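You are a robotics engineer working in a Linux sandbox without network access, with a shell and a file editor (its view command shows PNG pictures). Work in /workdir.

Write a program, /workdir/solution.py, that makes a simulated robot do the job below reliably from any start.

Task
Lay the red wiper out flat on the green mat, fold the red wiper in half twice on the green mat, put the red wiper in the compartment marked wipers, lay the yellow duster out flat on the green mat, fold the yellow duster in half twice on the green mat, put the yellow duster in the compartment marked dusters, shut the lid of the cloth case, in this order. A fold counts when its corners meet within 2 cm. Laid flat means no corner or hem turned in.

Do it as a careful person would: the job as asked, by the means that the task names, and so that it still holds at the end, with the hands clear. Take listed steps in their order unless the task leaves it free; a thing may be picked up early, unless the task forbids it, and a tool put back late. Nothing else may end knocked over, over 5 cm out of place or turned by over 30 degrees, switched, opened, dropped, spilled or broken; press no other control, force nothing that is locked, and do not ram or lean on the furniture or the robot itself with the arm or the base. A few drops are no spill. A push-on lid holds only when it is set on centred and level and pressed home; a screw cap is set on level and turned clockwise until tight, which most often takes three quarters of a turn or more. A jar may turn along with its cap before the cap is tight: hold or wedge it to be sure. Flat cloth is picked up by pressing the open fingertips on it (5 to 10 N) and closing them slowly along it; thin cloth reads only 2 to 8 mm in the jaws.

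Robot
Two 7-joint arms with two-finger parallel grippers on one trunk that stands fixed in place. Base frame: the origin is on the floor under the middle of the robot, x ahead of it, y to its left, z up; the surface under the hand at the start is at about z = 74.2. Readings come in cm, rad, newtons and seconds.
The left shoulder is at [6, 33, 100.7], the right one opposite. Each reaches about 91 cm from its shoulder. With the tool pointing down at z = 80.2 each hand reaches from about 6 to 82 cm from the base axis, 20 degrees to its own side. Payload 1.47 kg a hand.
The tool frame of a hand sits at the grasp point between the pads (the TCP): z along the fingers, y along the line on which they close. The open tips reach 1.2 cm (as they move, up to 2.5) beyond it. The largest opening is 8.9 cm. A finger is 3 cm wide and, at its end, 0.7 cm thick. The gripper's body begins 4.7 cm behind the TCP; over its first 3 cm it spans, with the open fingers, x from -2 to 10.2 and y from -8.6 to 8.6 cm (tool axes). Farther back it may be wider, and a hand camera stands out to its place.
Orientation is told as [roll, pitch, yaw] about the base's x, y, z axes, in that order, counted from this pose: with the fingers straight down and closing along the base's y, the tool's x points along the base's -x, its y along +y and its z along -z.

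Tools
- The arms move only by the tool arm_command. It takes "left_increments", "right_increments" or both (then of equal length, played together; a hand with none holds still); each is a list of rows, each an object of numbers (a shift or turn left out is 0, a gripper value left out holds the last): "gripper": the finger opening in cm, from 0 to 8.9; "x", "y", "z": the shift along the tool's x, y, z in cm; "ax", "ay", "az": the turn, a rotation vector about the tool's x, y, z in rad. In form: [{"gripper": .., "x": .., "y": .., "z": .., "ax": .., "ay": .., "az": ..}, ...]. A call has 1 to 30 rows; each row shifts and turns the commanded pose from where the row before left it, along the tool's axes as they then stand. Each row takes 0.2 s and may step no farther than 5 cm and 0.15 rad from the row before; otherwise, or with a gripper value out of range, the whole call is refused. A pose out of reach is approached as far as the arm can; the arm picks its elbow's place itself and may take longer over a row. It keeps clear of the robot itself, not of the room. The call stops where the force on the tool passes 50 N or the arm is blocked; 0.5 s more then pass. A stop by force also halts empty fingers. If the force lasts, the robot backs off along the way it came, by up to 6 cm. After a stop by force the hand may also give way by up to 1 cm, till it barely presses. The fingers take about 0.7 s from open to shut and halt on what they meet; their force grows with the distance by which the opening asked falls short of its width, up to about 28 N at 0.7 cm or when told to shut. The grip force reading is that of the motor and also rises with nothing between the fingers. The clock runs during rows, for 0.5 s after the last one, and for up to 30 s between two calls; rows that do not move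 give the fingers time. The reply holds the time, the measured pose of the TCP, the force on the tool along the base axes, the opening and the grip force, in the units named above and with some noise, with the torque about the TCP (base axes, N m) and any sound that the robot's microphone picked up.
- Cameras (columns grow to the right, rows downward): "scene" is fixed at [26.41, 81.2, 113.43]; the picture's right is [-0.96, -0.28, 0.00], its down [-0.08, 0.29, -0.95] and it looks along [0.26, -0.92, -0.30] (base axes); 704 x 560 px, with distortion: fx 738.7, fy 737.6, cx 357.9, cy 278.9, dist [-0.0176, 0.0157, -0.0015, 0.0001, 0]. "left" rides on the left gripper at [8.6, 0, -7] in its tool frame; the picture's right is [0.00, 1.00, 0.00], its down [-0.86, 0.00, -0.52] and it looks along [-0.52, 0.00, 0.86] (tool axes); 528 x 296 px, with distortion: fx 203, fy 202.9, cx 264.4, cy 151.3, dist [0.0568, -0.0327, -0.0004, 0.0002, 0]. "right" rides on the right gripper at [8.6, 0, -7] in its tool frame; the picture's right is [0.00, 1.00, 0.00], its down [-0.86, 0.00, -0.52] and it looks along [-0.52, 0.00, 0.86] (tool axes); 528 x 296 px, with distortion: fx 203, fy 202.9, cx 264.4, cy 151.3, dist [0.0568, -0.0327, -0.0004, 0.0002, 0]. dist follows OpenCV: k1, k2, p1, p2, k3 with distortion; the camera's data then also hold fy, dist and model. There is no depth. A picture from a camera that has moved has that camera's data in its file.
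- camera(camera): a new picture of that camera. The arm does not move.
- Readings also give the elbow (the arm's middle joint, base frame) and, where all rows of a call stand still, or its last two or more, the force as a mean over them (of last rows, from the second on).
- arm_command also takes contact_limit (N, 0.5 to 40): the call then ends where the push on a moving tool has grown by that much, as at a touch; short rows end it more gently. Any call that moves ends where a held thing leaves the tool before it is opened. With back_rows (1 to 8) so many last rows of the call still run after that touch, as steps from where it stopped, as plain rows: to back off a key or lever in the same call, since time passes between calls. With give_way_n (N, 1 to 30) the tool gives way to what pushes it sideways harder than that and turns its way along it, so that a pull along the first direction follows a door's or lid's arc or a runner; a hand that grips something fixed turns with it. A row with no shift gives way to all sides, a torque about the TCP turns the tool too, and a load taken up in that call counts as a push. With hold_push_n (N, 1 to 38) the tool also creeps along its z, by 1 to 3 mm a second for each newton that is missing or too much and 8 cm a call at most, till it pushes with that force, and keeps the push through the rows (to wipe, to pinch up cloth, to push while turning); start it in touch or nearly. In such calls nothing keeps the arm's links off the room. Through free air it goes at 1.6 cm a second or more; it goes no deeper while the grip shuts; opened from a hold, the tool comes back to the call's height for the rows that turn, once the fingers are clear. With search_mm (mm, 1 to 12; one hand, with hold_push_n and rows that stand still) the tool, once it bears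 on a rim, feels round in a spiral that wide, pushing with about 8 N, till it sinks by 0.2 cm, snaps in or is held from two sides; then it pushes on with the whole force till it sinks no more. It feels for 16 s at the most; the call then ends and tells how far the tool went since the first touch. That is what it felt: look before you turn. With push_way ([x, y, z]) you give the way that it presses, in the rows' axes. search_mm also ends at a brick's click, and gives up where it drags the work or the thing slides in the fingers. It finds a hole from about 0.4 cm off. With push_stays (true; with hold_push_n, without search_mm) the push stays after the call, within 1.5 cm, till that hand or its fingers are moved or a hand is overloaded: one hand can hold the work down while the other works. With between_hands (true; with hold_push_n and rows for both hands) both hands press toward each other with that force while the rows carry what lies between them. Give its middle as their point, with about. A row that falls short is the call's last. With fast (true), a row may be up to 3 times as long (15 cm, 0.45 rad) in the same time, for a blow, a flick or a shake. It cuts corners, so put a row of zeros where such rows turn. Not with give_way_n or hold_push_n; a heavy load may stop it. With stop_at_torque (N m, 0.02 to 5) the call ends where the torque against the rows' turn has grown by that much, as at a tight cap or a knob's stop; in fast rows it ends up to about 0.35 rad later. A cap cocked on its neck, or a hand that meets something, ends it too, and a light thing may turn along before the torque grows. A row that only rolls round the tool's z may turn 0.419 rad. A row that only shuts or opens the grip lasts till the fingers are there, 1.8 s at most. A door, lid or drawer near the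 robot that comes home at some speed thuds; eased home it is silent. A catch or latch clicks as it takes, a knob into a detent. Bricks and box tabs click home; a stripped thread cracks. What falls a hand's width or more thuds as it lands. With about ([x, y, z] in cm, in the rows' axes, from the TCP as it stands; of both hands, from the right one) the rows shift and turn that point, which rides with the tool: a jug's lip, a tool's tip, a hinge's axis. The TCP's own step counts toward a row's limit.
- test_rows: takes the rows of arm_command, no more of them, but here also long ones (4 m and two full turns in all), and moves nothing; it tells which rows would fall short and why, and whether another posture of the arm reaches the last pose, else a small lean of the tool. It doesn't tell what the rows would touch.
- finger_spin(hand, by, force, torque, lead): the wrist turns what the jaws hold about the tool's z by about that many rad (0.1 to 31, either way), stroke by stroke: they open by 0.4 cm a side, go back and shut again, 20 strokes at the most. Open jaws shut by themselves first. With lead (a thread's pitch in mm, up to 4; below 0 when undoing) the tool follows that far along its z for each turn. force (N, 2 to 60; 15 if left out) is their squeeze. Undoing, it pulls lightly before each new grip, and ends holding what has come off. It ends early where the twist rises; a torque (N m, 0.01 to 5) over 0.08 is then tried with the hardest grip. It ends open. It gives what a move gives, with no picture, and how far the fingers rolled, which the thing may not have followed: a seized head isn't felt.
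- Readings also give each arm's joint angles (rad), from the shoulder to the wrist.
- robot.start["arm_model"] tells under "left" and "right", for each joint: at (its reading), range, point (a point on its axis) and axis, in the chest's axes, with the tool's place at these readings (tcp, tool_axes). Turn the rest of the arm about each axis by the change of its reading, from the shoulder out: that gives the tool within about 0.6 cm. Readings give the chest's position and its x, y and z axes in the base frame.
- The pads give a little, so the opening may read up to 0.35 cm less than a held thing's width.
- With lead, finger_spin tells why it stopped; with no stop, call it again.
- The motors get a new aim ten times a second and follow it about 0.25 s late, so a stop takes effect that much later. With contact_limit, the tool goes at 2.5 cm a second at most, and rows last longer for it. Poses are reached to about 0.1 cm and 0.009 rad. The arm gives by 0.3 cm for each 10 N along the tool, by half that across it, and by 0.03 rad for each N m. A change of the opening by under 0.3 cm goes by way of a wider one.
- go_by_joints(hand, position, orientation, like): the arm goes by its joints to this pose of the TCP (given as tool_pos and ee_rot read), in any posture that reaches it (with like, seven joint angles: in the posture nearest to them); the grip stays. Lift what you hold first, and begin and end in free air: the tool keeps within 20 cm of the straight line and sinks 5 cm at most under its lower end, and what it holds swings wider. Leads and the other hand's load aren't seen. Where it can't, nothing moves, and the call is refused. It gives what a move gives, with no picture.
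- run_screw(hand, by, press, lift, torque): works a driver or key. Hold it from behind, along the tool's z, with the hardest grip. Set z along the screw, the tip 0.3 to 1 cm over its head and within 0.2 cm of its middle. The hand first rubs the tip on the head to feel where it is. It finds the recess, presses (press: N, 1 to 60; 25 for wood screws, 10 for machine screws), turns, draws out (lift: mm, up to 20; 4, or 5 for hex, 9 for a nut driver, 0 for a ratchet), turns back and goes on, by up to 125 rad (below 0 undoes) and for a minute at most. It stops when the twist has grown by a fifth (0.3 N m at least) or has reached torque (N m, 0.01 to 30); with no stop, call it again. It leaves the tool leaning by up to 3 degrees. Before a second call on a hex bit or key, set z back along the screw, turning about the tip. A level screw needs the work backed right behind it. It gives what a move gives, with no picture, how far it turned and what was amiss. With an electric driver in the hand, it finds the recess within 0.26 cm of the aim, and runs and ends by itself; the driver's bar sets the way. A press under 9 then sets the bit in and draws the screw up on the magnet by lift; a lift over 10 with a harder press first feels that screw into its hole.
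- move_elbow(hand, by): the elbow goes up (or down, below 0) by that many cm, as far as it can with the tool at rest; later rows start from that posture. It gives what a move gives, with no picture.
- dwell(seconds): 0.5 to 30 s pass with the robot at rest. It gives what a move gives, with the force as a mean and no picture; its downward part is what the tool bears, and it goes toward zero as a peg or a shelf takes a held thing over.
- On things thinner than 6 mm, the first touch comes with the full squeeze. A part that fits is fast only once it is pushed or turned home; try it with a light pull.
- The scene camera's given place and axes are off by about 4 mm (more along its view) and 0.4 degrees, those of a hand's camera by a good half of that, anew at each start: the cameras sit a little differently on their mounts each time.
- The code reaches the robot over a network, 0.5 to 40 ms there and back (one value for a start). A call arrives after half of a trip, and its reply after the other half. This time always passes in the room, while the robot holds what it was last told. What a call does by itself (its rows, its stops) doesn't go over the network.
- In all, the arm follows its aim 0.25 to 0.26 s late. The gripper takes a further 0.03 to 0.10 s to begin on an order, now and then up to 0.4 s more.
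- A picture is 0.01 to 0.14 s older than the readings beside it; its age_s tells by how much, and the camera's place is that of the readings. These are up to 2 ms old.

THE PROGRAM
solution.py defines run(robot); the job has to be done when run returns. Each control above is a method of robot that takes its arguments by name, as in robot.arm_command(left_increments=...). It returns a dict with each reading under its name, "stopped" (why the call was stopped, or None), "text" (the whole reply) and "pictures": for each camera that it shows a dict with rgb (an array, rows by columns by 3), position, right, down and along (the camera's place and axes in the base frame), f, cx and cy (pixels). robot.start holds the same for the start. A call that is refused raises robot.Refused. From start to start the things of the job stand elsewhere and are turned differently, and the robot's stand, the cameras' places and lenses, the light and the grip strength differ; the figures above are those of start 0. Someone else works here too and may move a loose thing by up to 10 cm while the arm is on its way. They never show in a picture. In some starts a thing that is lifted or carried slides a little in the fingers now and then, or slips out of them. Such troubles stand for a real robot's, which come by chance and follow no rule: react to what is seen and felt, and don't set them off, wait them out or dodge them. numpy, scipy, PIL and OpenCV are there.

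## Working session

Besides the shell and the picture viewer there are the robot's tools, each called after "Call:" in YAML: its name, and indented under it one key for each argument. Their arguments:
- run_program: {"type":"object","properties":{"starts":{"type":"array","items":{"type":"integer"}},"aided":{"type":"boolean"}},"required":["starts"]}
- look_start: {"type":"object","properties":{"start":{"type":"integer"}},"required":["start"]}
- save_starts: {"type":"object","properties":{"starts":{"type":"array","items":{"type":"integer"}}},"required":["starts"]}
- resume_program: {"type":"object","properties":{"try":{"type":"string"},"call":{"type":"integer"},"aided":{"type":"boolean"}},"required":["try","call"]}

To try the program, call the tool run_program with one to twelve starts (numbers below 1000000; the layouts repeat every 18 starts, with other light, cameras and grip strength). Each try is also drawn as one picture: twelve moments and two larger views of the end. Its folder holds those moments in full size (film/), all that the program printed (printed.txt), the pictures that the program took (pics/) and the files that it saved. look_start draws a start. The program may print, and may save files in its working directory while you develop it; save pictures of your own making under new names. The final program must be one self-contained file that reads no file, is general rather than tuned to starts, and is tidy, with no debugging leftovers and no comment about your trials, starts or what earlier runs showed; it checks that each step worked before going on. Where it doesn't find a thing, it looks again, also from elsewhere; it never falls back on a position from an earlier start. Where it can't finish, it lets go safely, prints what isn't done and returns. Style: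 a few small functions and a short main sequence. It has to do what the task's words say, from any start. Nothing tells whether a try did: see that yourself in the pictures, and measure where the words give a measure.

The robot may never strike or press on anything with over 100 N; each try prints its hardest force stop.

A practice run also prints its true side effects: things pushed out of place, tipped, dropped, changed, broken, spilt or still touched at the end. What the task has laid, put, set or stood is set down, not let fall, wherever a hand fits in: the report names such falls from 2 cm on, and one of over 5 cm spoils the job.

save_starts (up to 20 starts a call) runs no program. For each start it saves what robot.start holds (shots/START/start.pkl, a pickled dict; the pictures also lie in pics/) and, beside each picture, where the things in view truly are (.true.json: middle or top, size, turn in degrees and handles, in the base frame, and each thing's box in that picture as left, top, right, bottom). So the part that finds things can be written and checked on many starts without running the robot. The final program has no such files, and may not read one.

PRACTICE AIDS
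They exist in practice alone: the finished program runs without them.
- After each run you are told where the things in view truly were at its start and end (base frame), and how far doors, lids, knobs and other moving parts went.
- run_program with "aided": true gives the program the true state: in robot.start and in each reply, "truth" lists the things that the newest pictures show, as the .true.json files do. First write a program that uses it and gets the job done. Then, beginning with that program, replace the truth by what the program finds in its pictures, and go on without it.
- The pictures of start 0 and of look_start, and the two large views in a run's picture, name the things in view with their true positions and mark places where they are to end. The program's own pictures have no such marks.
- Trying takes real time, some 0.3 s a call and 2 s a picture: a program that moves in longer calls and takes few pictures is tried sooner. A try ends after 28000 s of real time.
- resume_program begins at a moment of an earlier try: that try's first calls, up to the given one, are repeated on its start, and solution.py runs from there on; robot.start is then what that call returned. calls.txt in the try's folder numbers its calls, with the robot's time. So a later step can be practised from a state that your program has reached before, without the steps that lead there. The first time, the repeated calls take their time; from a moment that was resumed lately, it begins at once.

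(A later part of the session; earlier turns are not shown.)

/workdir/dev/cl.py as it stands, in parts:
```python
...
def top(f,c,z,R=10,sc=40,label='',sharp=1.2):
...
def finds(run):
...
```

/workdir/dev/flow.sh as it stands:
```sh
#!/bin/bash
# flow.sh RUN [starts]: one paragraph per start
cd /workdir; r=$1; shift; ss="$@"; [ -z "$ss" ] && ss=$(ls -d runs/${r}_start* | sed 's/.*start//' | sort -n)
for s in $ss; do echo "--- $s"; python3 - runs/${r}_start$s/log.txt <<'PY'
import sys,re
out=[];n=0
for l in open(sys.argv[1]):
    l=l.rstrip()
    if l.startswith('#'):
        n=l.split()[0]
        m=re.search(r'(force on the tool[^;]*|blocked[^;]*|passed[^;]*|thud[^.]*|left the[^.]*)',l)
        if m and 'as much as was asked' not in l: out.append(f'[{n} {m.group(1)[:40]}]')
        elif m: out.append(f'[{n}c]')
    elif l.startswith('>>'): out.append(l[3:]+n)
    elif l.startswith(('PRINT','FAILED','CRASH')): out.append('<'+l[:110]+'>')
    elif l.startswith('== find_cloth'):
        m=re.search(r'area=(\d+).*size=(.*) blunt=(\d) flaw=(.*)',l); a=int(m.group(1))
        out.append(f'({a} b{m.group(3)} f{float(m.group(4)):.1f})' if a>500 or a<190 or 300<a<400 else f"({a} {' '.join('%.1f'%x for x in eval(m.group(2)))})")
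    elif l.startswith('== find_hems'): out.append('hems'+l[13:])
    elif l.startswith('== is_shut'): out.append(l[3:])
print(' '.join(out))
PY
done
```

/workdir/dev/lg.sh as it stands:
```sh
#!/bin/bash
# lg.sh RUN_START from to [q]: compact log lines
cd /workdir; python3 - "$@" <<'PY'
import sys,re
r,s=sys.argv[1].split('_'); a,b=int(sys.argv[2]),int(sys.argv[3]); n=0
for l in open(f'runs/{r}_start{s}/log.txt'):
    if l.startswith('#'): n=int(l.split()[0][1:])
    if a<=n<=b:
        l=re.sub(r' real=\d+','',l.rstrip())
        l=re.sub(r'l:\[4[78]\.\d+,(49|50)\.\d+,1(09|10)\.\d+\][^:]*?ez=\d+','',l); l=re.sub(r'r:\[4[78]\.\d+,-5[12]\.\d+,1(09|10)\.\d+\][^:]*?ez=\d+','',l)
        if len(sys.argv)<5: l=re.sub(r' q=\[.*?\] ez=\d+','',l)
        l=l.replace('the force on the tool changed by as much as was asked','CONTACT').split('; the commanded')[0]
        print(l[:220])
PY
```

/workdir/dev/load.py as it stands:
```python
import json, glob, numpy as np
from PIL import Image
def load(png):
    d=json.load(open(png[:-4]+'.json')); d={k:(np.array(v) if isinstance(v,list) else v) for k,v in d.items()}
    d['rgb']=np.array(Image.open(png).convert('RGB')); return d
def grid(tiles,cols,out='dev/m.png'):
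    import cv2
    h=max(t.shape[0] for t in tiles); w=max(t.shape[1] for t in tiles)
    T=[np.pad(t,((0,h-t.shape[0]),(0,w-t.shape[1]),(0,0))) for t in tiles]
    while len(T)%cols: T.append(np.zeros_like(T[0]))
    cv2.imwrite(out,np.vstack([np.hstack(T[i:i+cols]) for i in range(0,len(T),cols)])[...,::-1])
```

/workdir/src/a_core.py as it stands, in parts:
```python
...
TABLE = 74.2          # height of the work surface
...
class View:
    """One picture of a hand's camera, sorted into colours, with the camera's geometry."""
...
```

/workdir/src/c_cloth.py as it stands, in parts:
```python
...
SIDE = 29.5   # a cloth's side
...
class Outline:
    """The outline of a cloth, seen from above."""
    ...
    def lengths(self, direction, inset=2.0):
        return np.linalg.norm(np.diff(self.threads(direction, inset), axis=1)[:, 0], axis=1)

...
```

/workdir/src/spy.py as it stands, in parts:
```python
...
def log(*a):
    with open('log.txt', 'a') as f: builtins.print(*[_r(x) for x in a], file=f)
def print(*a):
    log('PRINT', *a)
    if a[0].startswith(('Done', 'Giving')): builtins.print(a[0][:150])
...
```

```bash
cd /workdir
cat dev/cl.py | head -50; dev/flow.sh 024 3 9 10 12 13 17 | cut -c1-900
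```

```text
# cl.py COLS R SC spec...   spec = run_start:sel  sel = comma list of indices into find_cloth results, or step name (first find_cloth(s) after step), 'all'
import sys,re
sys.path.insert(0,'/workdir/dev'); exec(open('/workdir/dev/load.py').read()); exec(open('/workdir/src/a_core.py').read())
def top(f,c,z,R=10,sc=40,label='',sharp=1.2):
    v=View(load(f)); s=np.arange(R,-R,-1/sc)
    P=np.dstack([c[0]+s[:,None]+0*s[None],c[1]+s[None]+0*s[:,None],np.full((len(s),len(s)),z)])
    im=np.dstack([v.sample(v.camera['rgb'][...,i],P) for i in range(3)])
    g=im.mean(-1,keepdims=True); im=im+sharp*(g-cv2.GaussianBlur(g,(0,0),sc*.4)[...,None])
    im=np.uint8(np.clip(im,0,255)).copy()
    for k in range(0,int(2*R),2): cv2.line(im,(int(k*sc),0),(int(k*sc),6),(255,255,255));cv2.line(im,(0,int(k*sc)),(6,int(k*sc)),(255,255,255))
    cv2.putText(im,label,(10,22),0,.5,(255,255,255))
    return im
def finds(run):
    out=[];step=''
    for l in open(f'/workdir/runs/{run}/log.txt'):
        m=re.match(r'#(\d+) pic (\S+)',l)
        if m: n,pic=m.groups()
        if l.startswith('>>'): step=l.split()[1]
        if l.startswith('== find_cloth'):
            m=re.search(r'mid=\[(.*?), (.*?)\].*flaw=(.*)',l); out.append((step,n,f'/workdir/runs/{run}/{pic}',(float(m.group(1)),float(m.group(2))),m.group(3)))
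    return out
if __name__=='__main__':
    cols,R,sc=int(sys.argv[1]),float(sys.argv[2]),float(sys.argv[3]); tiles=[]
    for spec in sys.argv[4:]:
        run,sel=spec.split(':'); run=run.replace('_','_start'); F=finds(run)
        for k in sel.split(','):
            L=F if k=='all' else [F[int(k)]] if re.match(r'-?\d+$',k) else F[slice(*[int(x) if x else None for x in k.split('~')])] if '~' in k else [f for f in F if f[0]==k]
            for step,n,pic,c,flaw in L: tiles.append(top(pic,c,TABLE+(0.6 if R<13 else .3),R,sc,f'{run} #{n} {step} {flaw}'))
    grid(tiles,cols,'/workdir/dev/m.png')
--- 3
carry_case#9 calibrate#21 put_away#27 lay_flat#29 (268 10.8 11.2 19.3 19.1) open_up#32 <PRINT laying out the yellow cloth: the left arm fell short; going on> (167 b4 f18.3) open_up#47 <PRINT laying out the yellow cloth: the cloth offers no second hold; going on> (255 14.1 15.2 10.2 13.8) open_up#63 lay_out#79 [#81c] (405 23.0 11.8 20.6 21.1) open_up#88 lay_out#104 [#106c] (251 8.2 14.2 10.6 24.8) open_up#112 lay_out#129 [#131c] (557 b1 f12.0) open_up#137 lay_out#153 [#155c] (677 b1 f6.4) lay_out#167 [#169c] (794 b1 f3.5) unroll#175 (860 b1 f0.7) iron#183 (873 b1 f0.5) lay_out#197 [#199c] (794 b1 f2.9) unroll#205 (849 b0 f1.7) unroll#213 (829 b0 f2.0) open_up#221 lay_out#237 [#239c] (465 28.1 32.8 28.1 32.8) lay_out#252 [#254c] (767 b0 f4.4) unroll#260 (809 b0 f2.6) <FAILED> carry_case#282 [#289c] shut_lid#294 [#297 thud] is_shut True
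--- 9
carry_case#9 [#15 left the tool; the commanded pose is now] <PRINT move_case: a move was stopped (stopped in row 10 (right hand): the held thing left the tool; the command> carry_case#22 calibrate#34 put_away#40 lay_flat#42 (255 7.7 13.7 18.7 22.0) open_up#45 [#59c] lay_out#62 [#64c] (580 b2 f14.7) lay_out#76 [#78c] (645 b0 f11.3) lay_out#90 [#92c] (793 b1 f2.6) unroll#98 (873 b0 f0.4) fold_first#106 fold_down#112 (450 15.2 14.8 30.4 30.3) fold_second#119 hems[0.15, 0.0] hems[0.55, 1.7] fold_down#139 (242 15.4 17.1 14.8 15.1) <PRINT the yellow cloth: the packet's corners do not meet; laying it out anew> (245 15.3 17.4 14.6 15.0) lay_flat#152 (242 15.2 17.2 14.6 15.0) open_up#154 lay_out#170 [#172c] (614 b1 f11.3) lay_out#184 [#186c] (794 b1 f2.5) unroll#192 <PRINT laying out the yellow cloth: the left arm fell short; going on> (861 b2 f0.8) lay_out#210 [#212c] (770 b0 f4.2) unroll#218 (8
--- 10
carry_case#10 calibrate#23 put_away#29 lay_flat#31 (329 b3 f12.8) open_up#34 <PRINT laying out the red cloth: the cloth offers no second hold; going on> (337 b3 f5.6) open_up#52 <PRINT laying out the red cloth: the cloth offers no second hold; going on> (337 b3 f7.7) open_up#68 lay_out#84 [#86c] (214 9.6 7.4 17.7 22.7) open_up#93 <PRINT laying out the red cloth: the cloth offers no second hold; going on> (274 19.8 17.4 16.4 10.8) open_up#111 lay_out#128 [#130c] (398 b2 f27.4) open_up#137 lay_out#153 [#155c] (605 b1 f9.4) lay_out#167 [#169c] (768 b0 f3.2) unroll#175 (829 b0 f1.2) unroll#183 (825 b0 f1.4) lay_out#197 [#199c] (725 b0 f4.9) unroll#205 (816 b1 f2.2) unroll#213 (799 b1 f2.6) lay_out#227 [#229c] (758 b1 f4.1) unroll#235 (828 b1 f1.2) unroll#245 (831 b0 f1.1) lay_out#259 [#261c] (751 b0 f4.2) unroll#267 (826 b0 f1.9) unroll#275 (806 b0 f2.6) <FAILED> carry_case#296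 [#303c] shut_
--- 12
carry_case#9 calibrate#21 put_away#27 lay_flat#29 (227 15.0 12.9 17.4 20.1) open_up#32 lay_out#49 [#51c] (389 b3 f26.4) lay_out#63 [#65c] (620 b1 f6.2) lay_out#77 [#79c] (714 b0 f4.6) unroll#85 (762 b1 f4.4) lay_out#99 [#101c] (726 b0 f3.8) unroll#107 [#112 left the tool; the commanded pose is now] <PRINT laying out the red cloth: a move was stopped (stopped in row 3 (left hand): the held thing left the tool> (771 b1 f4.0) lay_out#126 [#128c] (730 b0 f3.1) unroll#134 [#139 left the tool; the commanded pose is now] <PRINT laying out the red cloth: a move was stopped (stopped in row 3 (left hand): the held thing left the tool> (806 b0 f3.4) lay_out#151 [#153c] (750 b1 f6.4) unroll#159 (848 b0 f1.7) unroll#169 (843 b0 f1.7) lay_out#183 [#185c] (767 b1 f3.1) unroll#191 [#196 left the tool; the commanded pose is now] <PRINT laying out the red cloth: a move was stopped (stopped in row 3 (left 
--- 13
carry_case#9 calibrate#22 put_away#28 lay_flat#30 (266 12.0 12.5 18.0 20.9) open_up#33 lay_out#50 [#52c] (645 b2 f9.8) lay_out#64 [#66c] (761 b1 f5.3) unroll#72 (854 b1 f2.0) iron#80 (856 b1 f2.0) lay_out#94 [#96c] (800 b0 f2.9) unroll#102 (880 b0 f0.5) fold_first#110 fold_down#116 (453 15.1 15.1 30.3 30.3) fold_second#123 hems[0.05, 0.0] hems[0.4, 1.75] fold_down#143 (238 15.7 15.8 15.3 14.9) stow#150 carry_case#152 [#159c] (236 15.6 15.7 15.1 14.9) (223 14.5 15.0 14.9 15.3) <PRINT STOWED> carry_case#183 shut_lid#197 [#200 thud] is_shut True
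--- 17
carry_case#9 calibrate#21 put_away#27 lay_flat#29 (270 14.5 12.7 14.2 18.4) open_up#32 lay_out#49 [#51c] (556 b2 f14.3) lay_out#63 [#65c] (803 b0 f2.5) unroll#71 (875 b1 f0.8) iron#79 (877 b0 f0.7) fold_first#87 fold_down#93 (453 15.0 15.0 30.2 30.1) fold_second#100 hems[0.05, 0.0] hems[0.45, 1.55] fold_down#120 (230 15.6 16.0 14.3 15.1) stow#127 carry_case#129 (229 15.4 16.0 14.3 15.1) <PRINT the yellow cloth: the left arm fell short; laying it out anew> [#153c] (183 b2 f42.6) fetch#162 [#164c] (175 b2 f19.9) carry_case#173 lay_flat#186 (170 b2 f20.3) open_up#188 <PRINT laying out the yellow cloth: the cloth offers no second hold; going on> (203 15.7 17.5 9.3 13.8) open_up#205 <PRINT laying out the yellow cloth: the cloth offers no second hold; going on> (307 b4 f9.6) open_up#222 lay_out#239 [#241c] (469 21.6 28.1 32.6 22.2) lay_out#254 [#256c] (697 b0 f3.8) <FAILED> carry_case#276 shut
```

```bash
cd /workdir; python3 dev/cl.py 6 18 9 024_1:2~10 024_10:-11~ 024_12:3~14
```

```text
(no output)
```

View /workdir/dev/m.png

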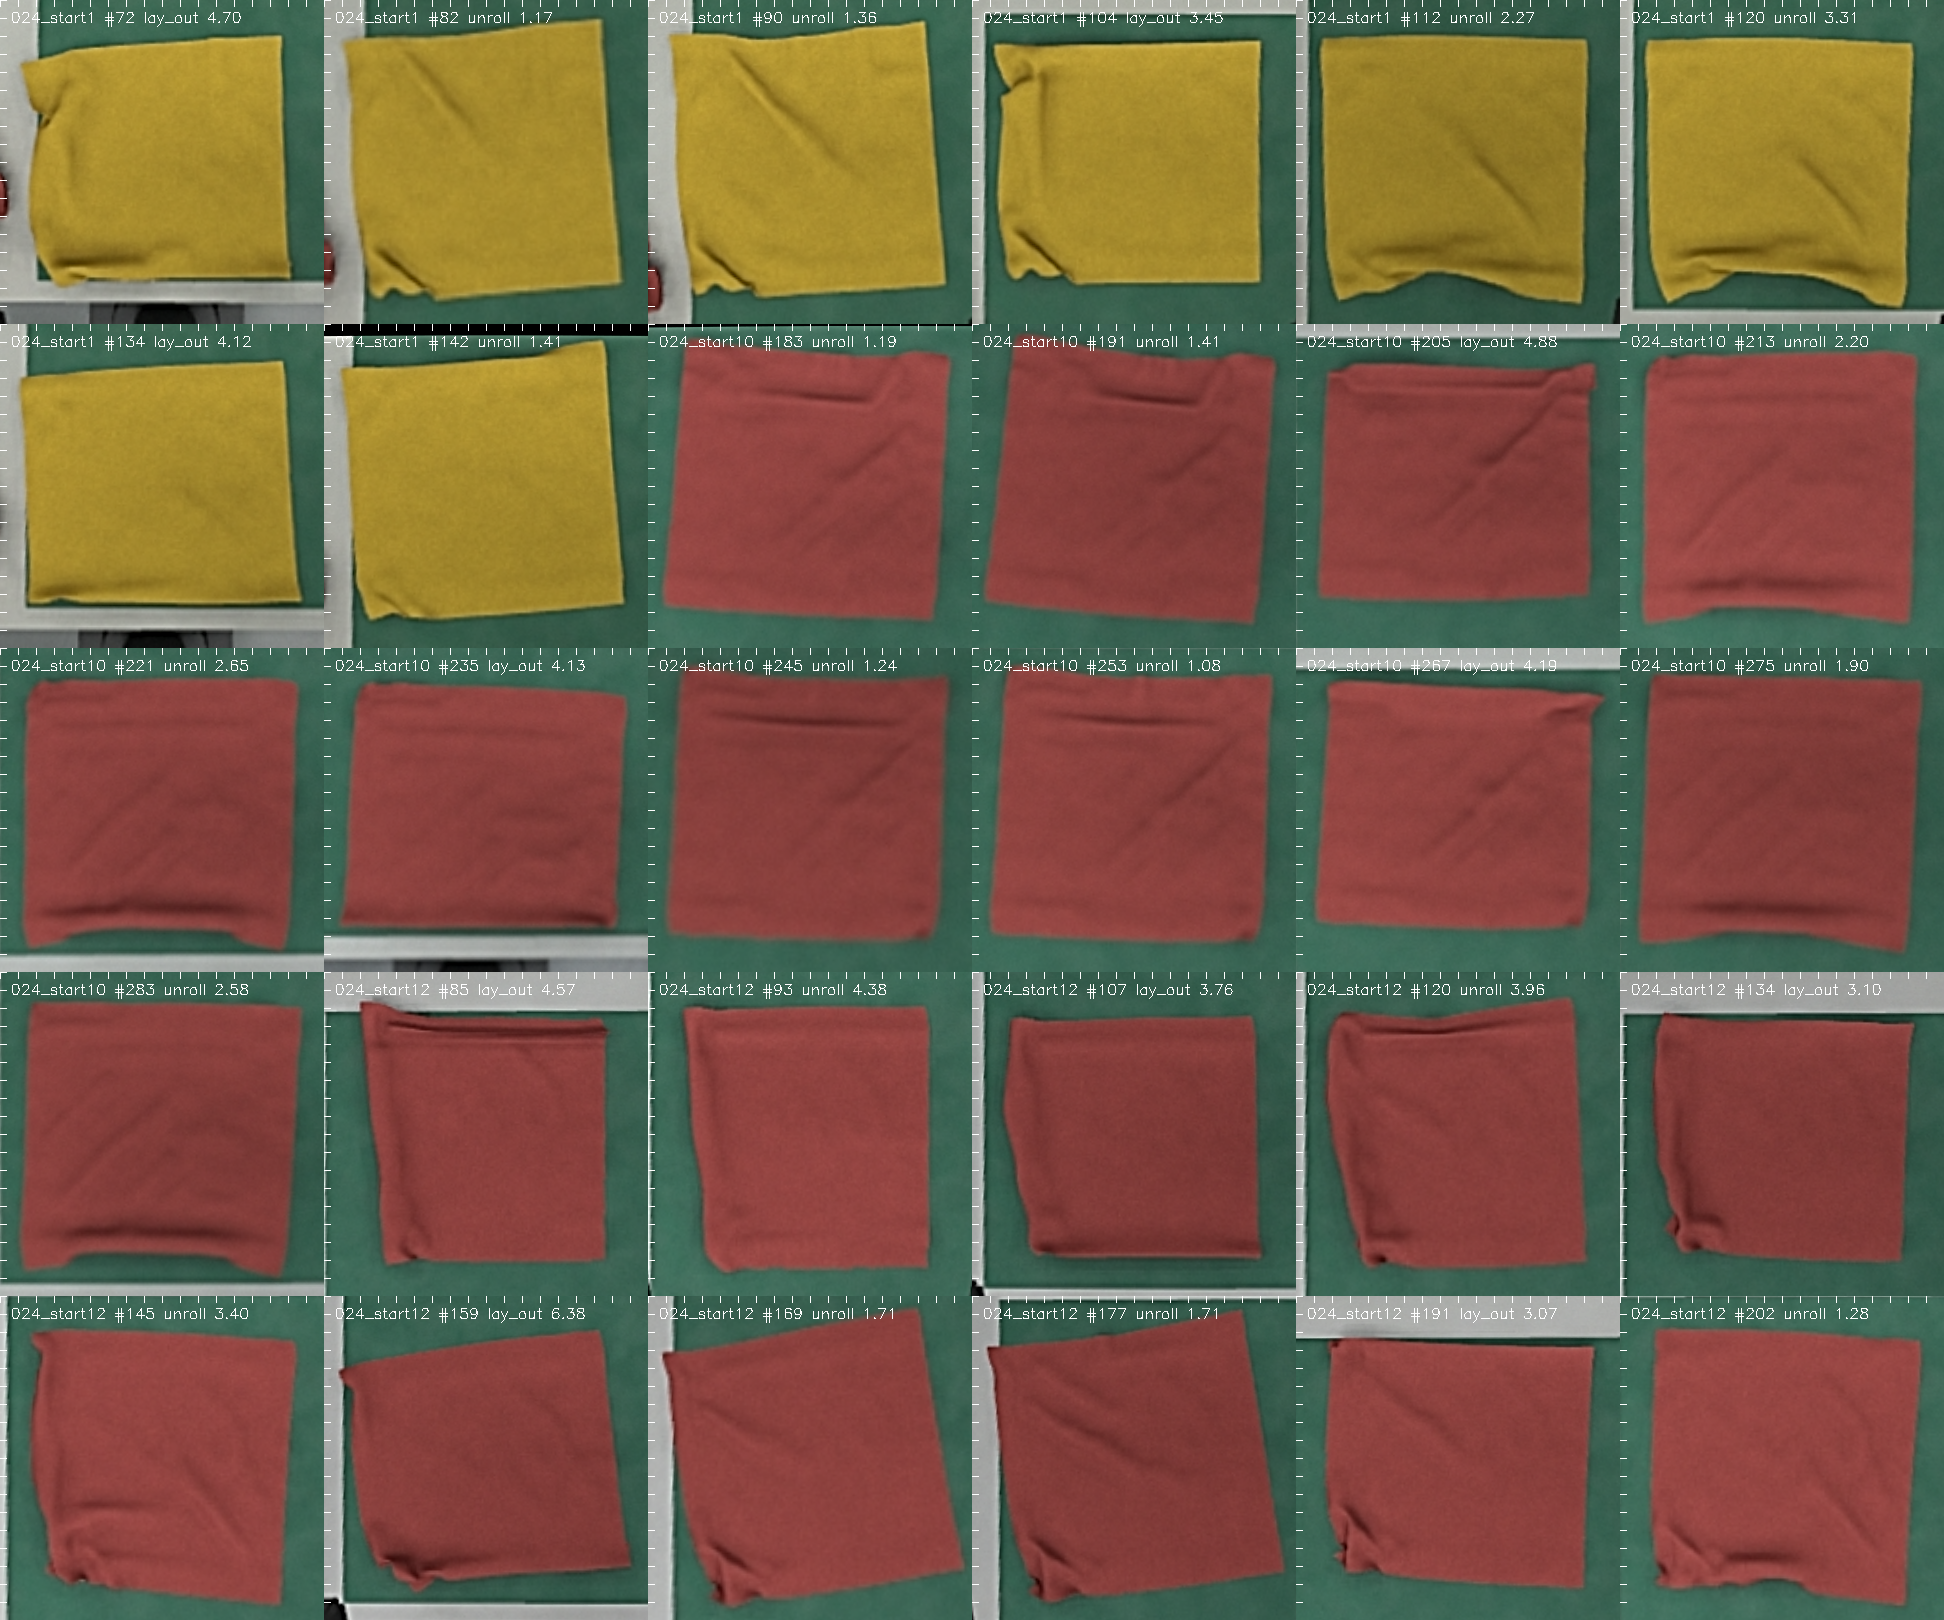

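```bash
cd /workdir; cat > dev/t11.py <<'E'
import sys,glob
exec(open('/workdir/dev/cl.py').read().split("if __name__")[0]); exec(open('/workdir/src/b_case.py').read()); exec(open('/workdir/src/c_cloth.py').read())
tiles=[];n_all=0
for d in sorted(glob.glob('/workdir/runs/024_*')):
    run=d.split('/')[-1]
    for step,n,pic,c,flaw in finds(run):
        v=View(load(pic))
        col,o=min(((col,Outline(v,col,TABLE+.3)) for col in ('red','yellow')),key=lambda o: np.linalg.norm(o[1].middle-c) if o[1].found else 1e9)
        if o.area<700 or step!='lay_out': continue
        n_all+=1
        sy=SIDE-min(o.lengths(Y,i).min() for i in (2.5,5.5,8.5,11.5,14.5))
        if sy<1.0: continue
        t=top(pic,c,TABLE+.3,18,7,f'{run[9:]}#{n} sy={sy:.1f}')
        tiles.append(t)
print(n_all,len(tiles)); grid(tiles,8,'/workdir/dev/m.png')
E
python3 dev/t11.py
```

```text
36 12
```

View /workdir/dev/m.png

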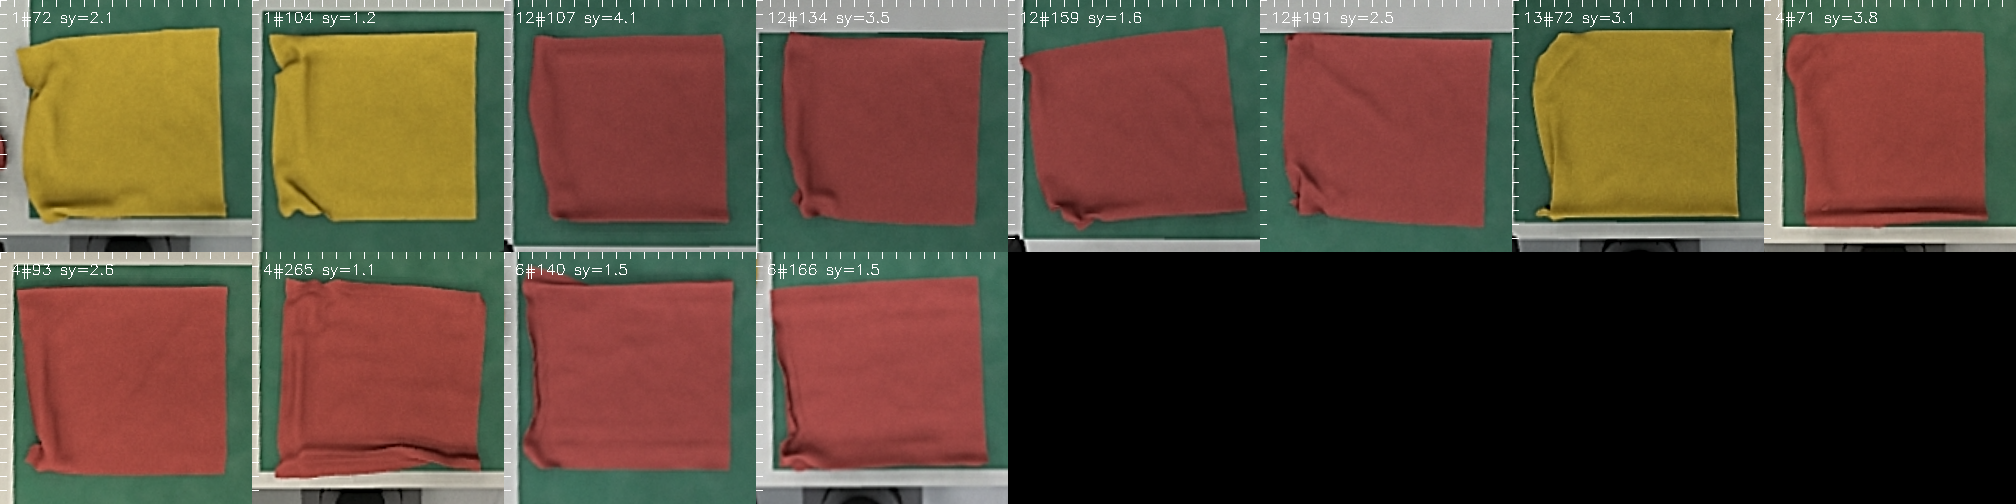

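```bash
cd /workdir; python3 dev/cl.py 6 11 15 024_1:fold_down,stow,-2,-1 024_4:9~13 024_13:-3~ 024_16:-3~ 024_8:-3~ 024_6:-3~ 024_5:-3~ ; dev/lg.sh 024_4 155 174
```

```text
#155 pic pics/191_right.png [43.54, -28.6, 114.57, 3.14, 0.35, -0.0] 8.87
== fit_case [45.46, -28.8, 3.14] [[45.5, -28.8, 76.4], 180.0]
#156 t=342.6   r:[41.19,1.87,98.71] f=[-0.1,0.4,-0.7] w=8.87
#157 pic pics/193_right.png [41.19, 1.87, 98.71, 3.14, 0.35, -0.0] 8.87
== find_cloth area=233 whole=True mid=[47.02, 1.92] size=[15.62, 16.24, 14.88, 14.79] blunt=0 flaw=14.74
#158 t=348.1  l:[53.14,8.83,81.6] f=[0.1,0.6,0.5] w=3.8 r:[55.24,-3.66,81.53] f=[-0.4,-0.4,0.1] w=3.76
#159 t=349.0  l:[53.13,9.11,79.06] f=[0.6,0.4,1.0] w=3.8 r:[55.26,-3.57,79.03] f=[-0.4,-0.1,0.3] w=3.76
#160 t=350.2  l:[53.12,8.92,77.46] f=[-0.5,0.3,0.2] w=3.8 r:[55.21,-3.63,77.5] f=[-0.9,-0.1,0.3] w=3.76
#161 t=353.3  l:[51.6,8.28,76.95] f=[2.6,-2.9,9.2] w=0.4 r:[53.55,-3.72,77.07] f=[3.0,2.4,8.3] w=0.65
#162 t=354.0  l:[51.59,8.27,76.95] f=[3.0,-3.6,7.7] w=0.4 r:[53.54,-3.72,77.08] f=[3.9,3.0,7.7] w=0.65
#163 t=355.7  l:[51.1,8.54,78.77] f=[-0.5,0.4,0.7] w=0.2 r:[53.26,-3.87,78.96] f=[-0.1,-0.2,0.1] w=0.23
#164 t=358.6  l:[43.2,7.24,96.67] f=[-1.1,0.7,-0.1] w=0.2 r:[45.27,-5.23,96.68] f=[-0.5,0.2,-0.9] w=0.23
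#165 t=361.7  l:[40.68,-12.97,96.71] f=[0.5,-0.2,0.2] w=0.2 r:[40.48,-25.42,96.75] f=[-0.5,0.6,0.1] w=0.23
#166 t=366.7  l:[50.62,-13.02,78.96] f=[0.5,-1.0,1.0] w=0.2 r:[50.44,-25.66,78.76] f=[0.4,0.2,0.1] w=0.23
#167 t=367.6  l:[50.64,-12.97,78.81] f=[-0.8,0.1,0.2] w=1.81 r:[50.45,-25.68,78.77] f=[0.5,-0.6,0.6] w=1.84
#168 t=369.6  l:[52.72,-12.93,88.85] f=[-0.2,0.0,0.6] w=1.81 r:[52.67,-25.57,88.78] f=[0.6,0.3,-0.6] w=1.84
#169 t=374.7   r:[39.9,-19.1,98.78] f=[-0.2,0.3,0.6] w=1.84
#170 t=376.0  r:[39.89,-19.09,98.77] f=[0.1,-0.5,-1.0] w=8.9
#171 pic pics/208_right.png [39.89, -19.09, 98.77, 3.14, 0.35, 0.0] 8.9
== find_cloth area=229 whole=True mid=[45.27, -17.29] size=[13.57, 14.75, 19.43, 14.67] blunt=0 flaw=15.95
PRINT the red cloth: the packet's corners do not meet; laying it out anew
#172 t=377.3   r:[39.89,-19.09,98.78] f=[0.4,0.4,-0.9] w=8.9
#173 t=380.4  
#174 t=383.6 go_by_joints 
```

View /workdir/dev/m.png

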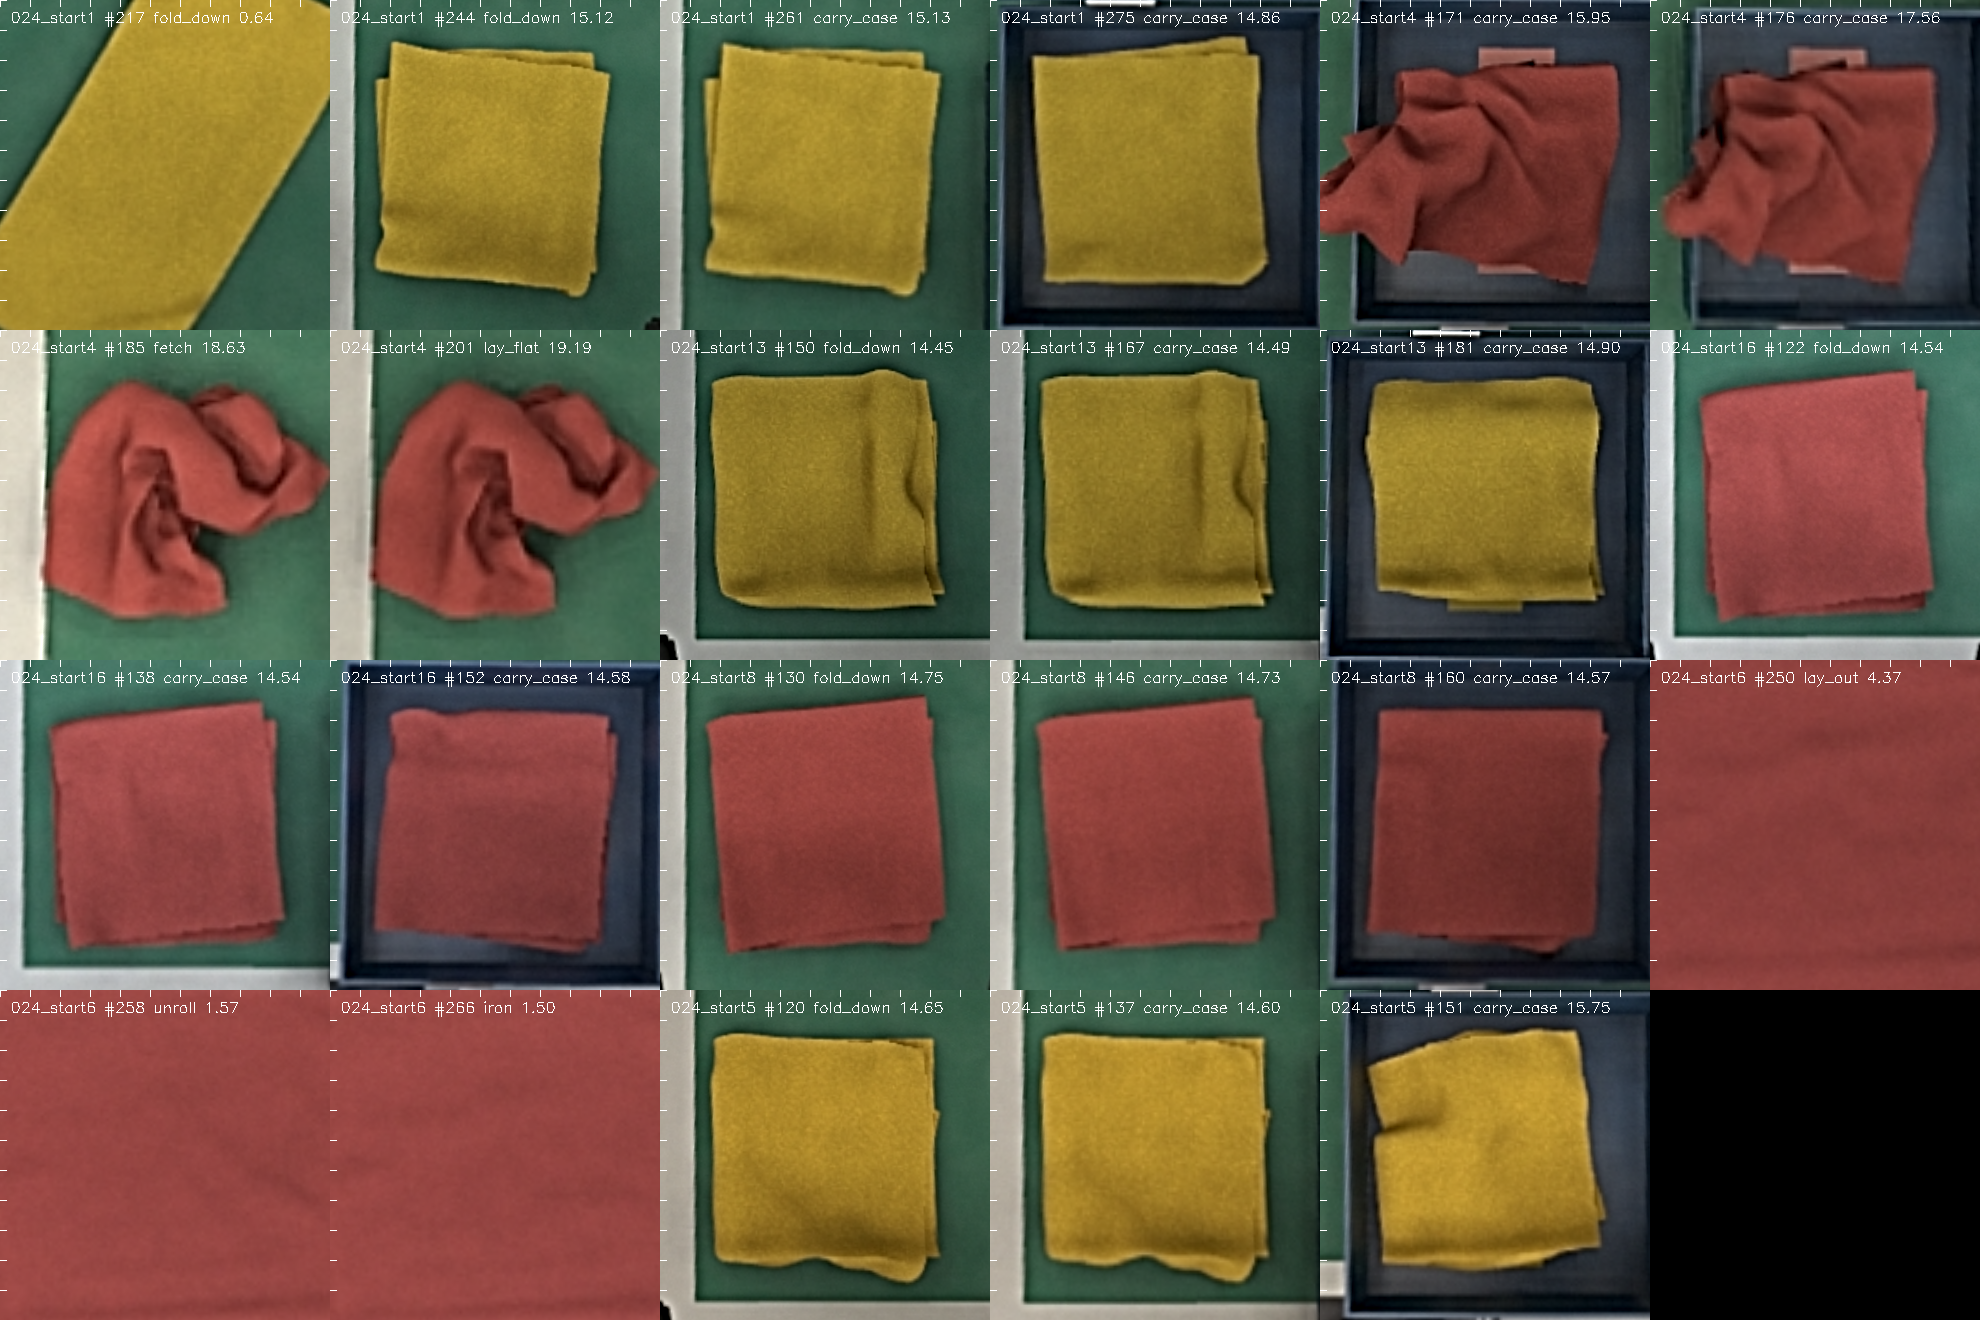

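```bash
cd /workdir; python3 - <<'E'
import re,glob
for f in sorted(glob.glob('runs/024_*/log.txt')):
    L=open(f).read().split('\n'); step='';out=[]
    for i,l in enumerate(L):
        if l.startswith('>>'):
            s=l.split()[1]
            if s=='fold_down':
                w=re.findall(r'w=([\d.]+)',L[i-1]); w2=re.findall(r'w=([\d.]+)',L[i+2]); out.append(f'{step}:{w}->{w2}')
            if s in('stow','fold_first','fold_second','lay_flat','shut_lid'): step=s
        if step=='stow' and re.search(r'l:\[[\d.]+,[-\d.]+,(78|96)\.\d+\].*r:',l) and l.startswith('#'): out.append(str(re.findall(r'w=([\d.]+)',l)))
    print(f[9:16],' '.join(out).replace("'",''))
E
```

```text
start1/ fold_first:[0.27, 0.27]->[0.27, 0.27] fold_second:[0.21, 0.35]->[0.21, 0.35] [0.42, 0.37] [0.42, 0.37] [0.42, 0.37] [1.76, 1.74]
start10 
start12 
start13 fold_first:[0.27, 0.29]->[0.27, 0.33] fold_second:[0.19, 0.34]->[0.19, 0.34] [0.36, 0.45] [0.36, 0.45] [0.36, 0.45] [1.76, 1.75]
start16 fold_first:[0.28, 0.3]->[0.28, 0.3] fold_second:[0.24, 0.4]->[0.24, 0.38] [0.26, 0.35] [0.26, 0.35] [0.26, 0.35] [0.26, 0.35] [1.8, 1.75]
start17 fold_first:[0.24, 0.28]->[0.24, 0.28] fold_second:[0.21, 0.7]->[0.21, 0.36] [3.79, 3.76] [0.26, 0.39] [0.26, 0.39]
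start3/ 
start4/ fold_first:[0.27, 0.25]->[0.27, 0.25] fold_second:[0.2, 0.35]->[0.2, 0.35] [0.2, 0.23] [0.2, 0.23] [0.2, 0.23] [0.2, 0.23] [1.81, 1.84]
start5/ fold_first:[0.28, 0.28]->[0.28, 0.28] fold_second:[0.24, 0.37]->[0.25, 0.36] [3.83, 3.77] [0.41, 0.23] [0.41, 0.23] [0.36, 0.23] [1.77, 1.86]
start6/ 
start8/ fold_first:[0.28, 0.26]->[0.28, 0.26] fold_second:[0.2, 0.35]->[0.23, 0.35] [3.85, 3.77] [0.31, 0.32] [0.31, 0.32] [0.31, 0.32] [0.31, 0.32] [1.83, 1.84]
start9/ fold_first:[0.25, 0.21]->[0.25, 0.21] fold_second:[0.18, 0.33]->[0.18, 0.33] fold_first:[0.21, 0.25]->[0.21, 0.25] fold_second:[0.23, 0.36]->[0.23, 0.36] [0.49, 0.44] [0.49, 0.44] [0.49, 0.44] [1.79, 1.86]
```

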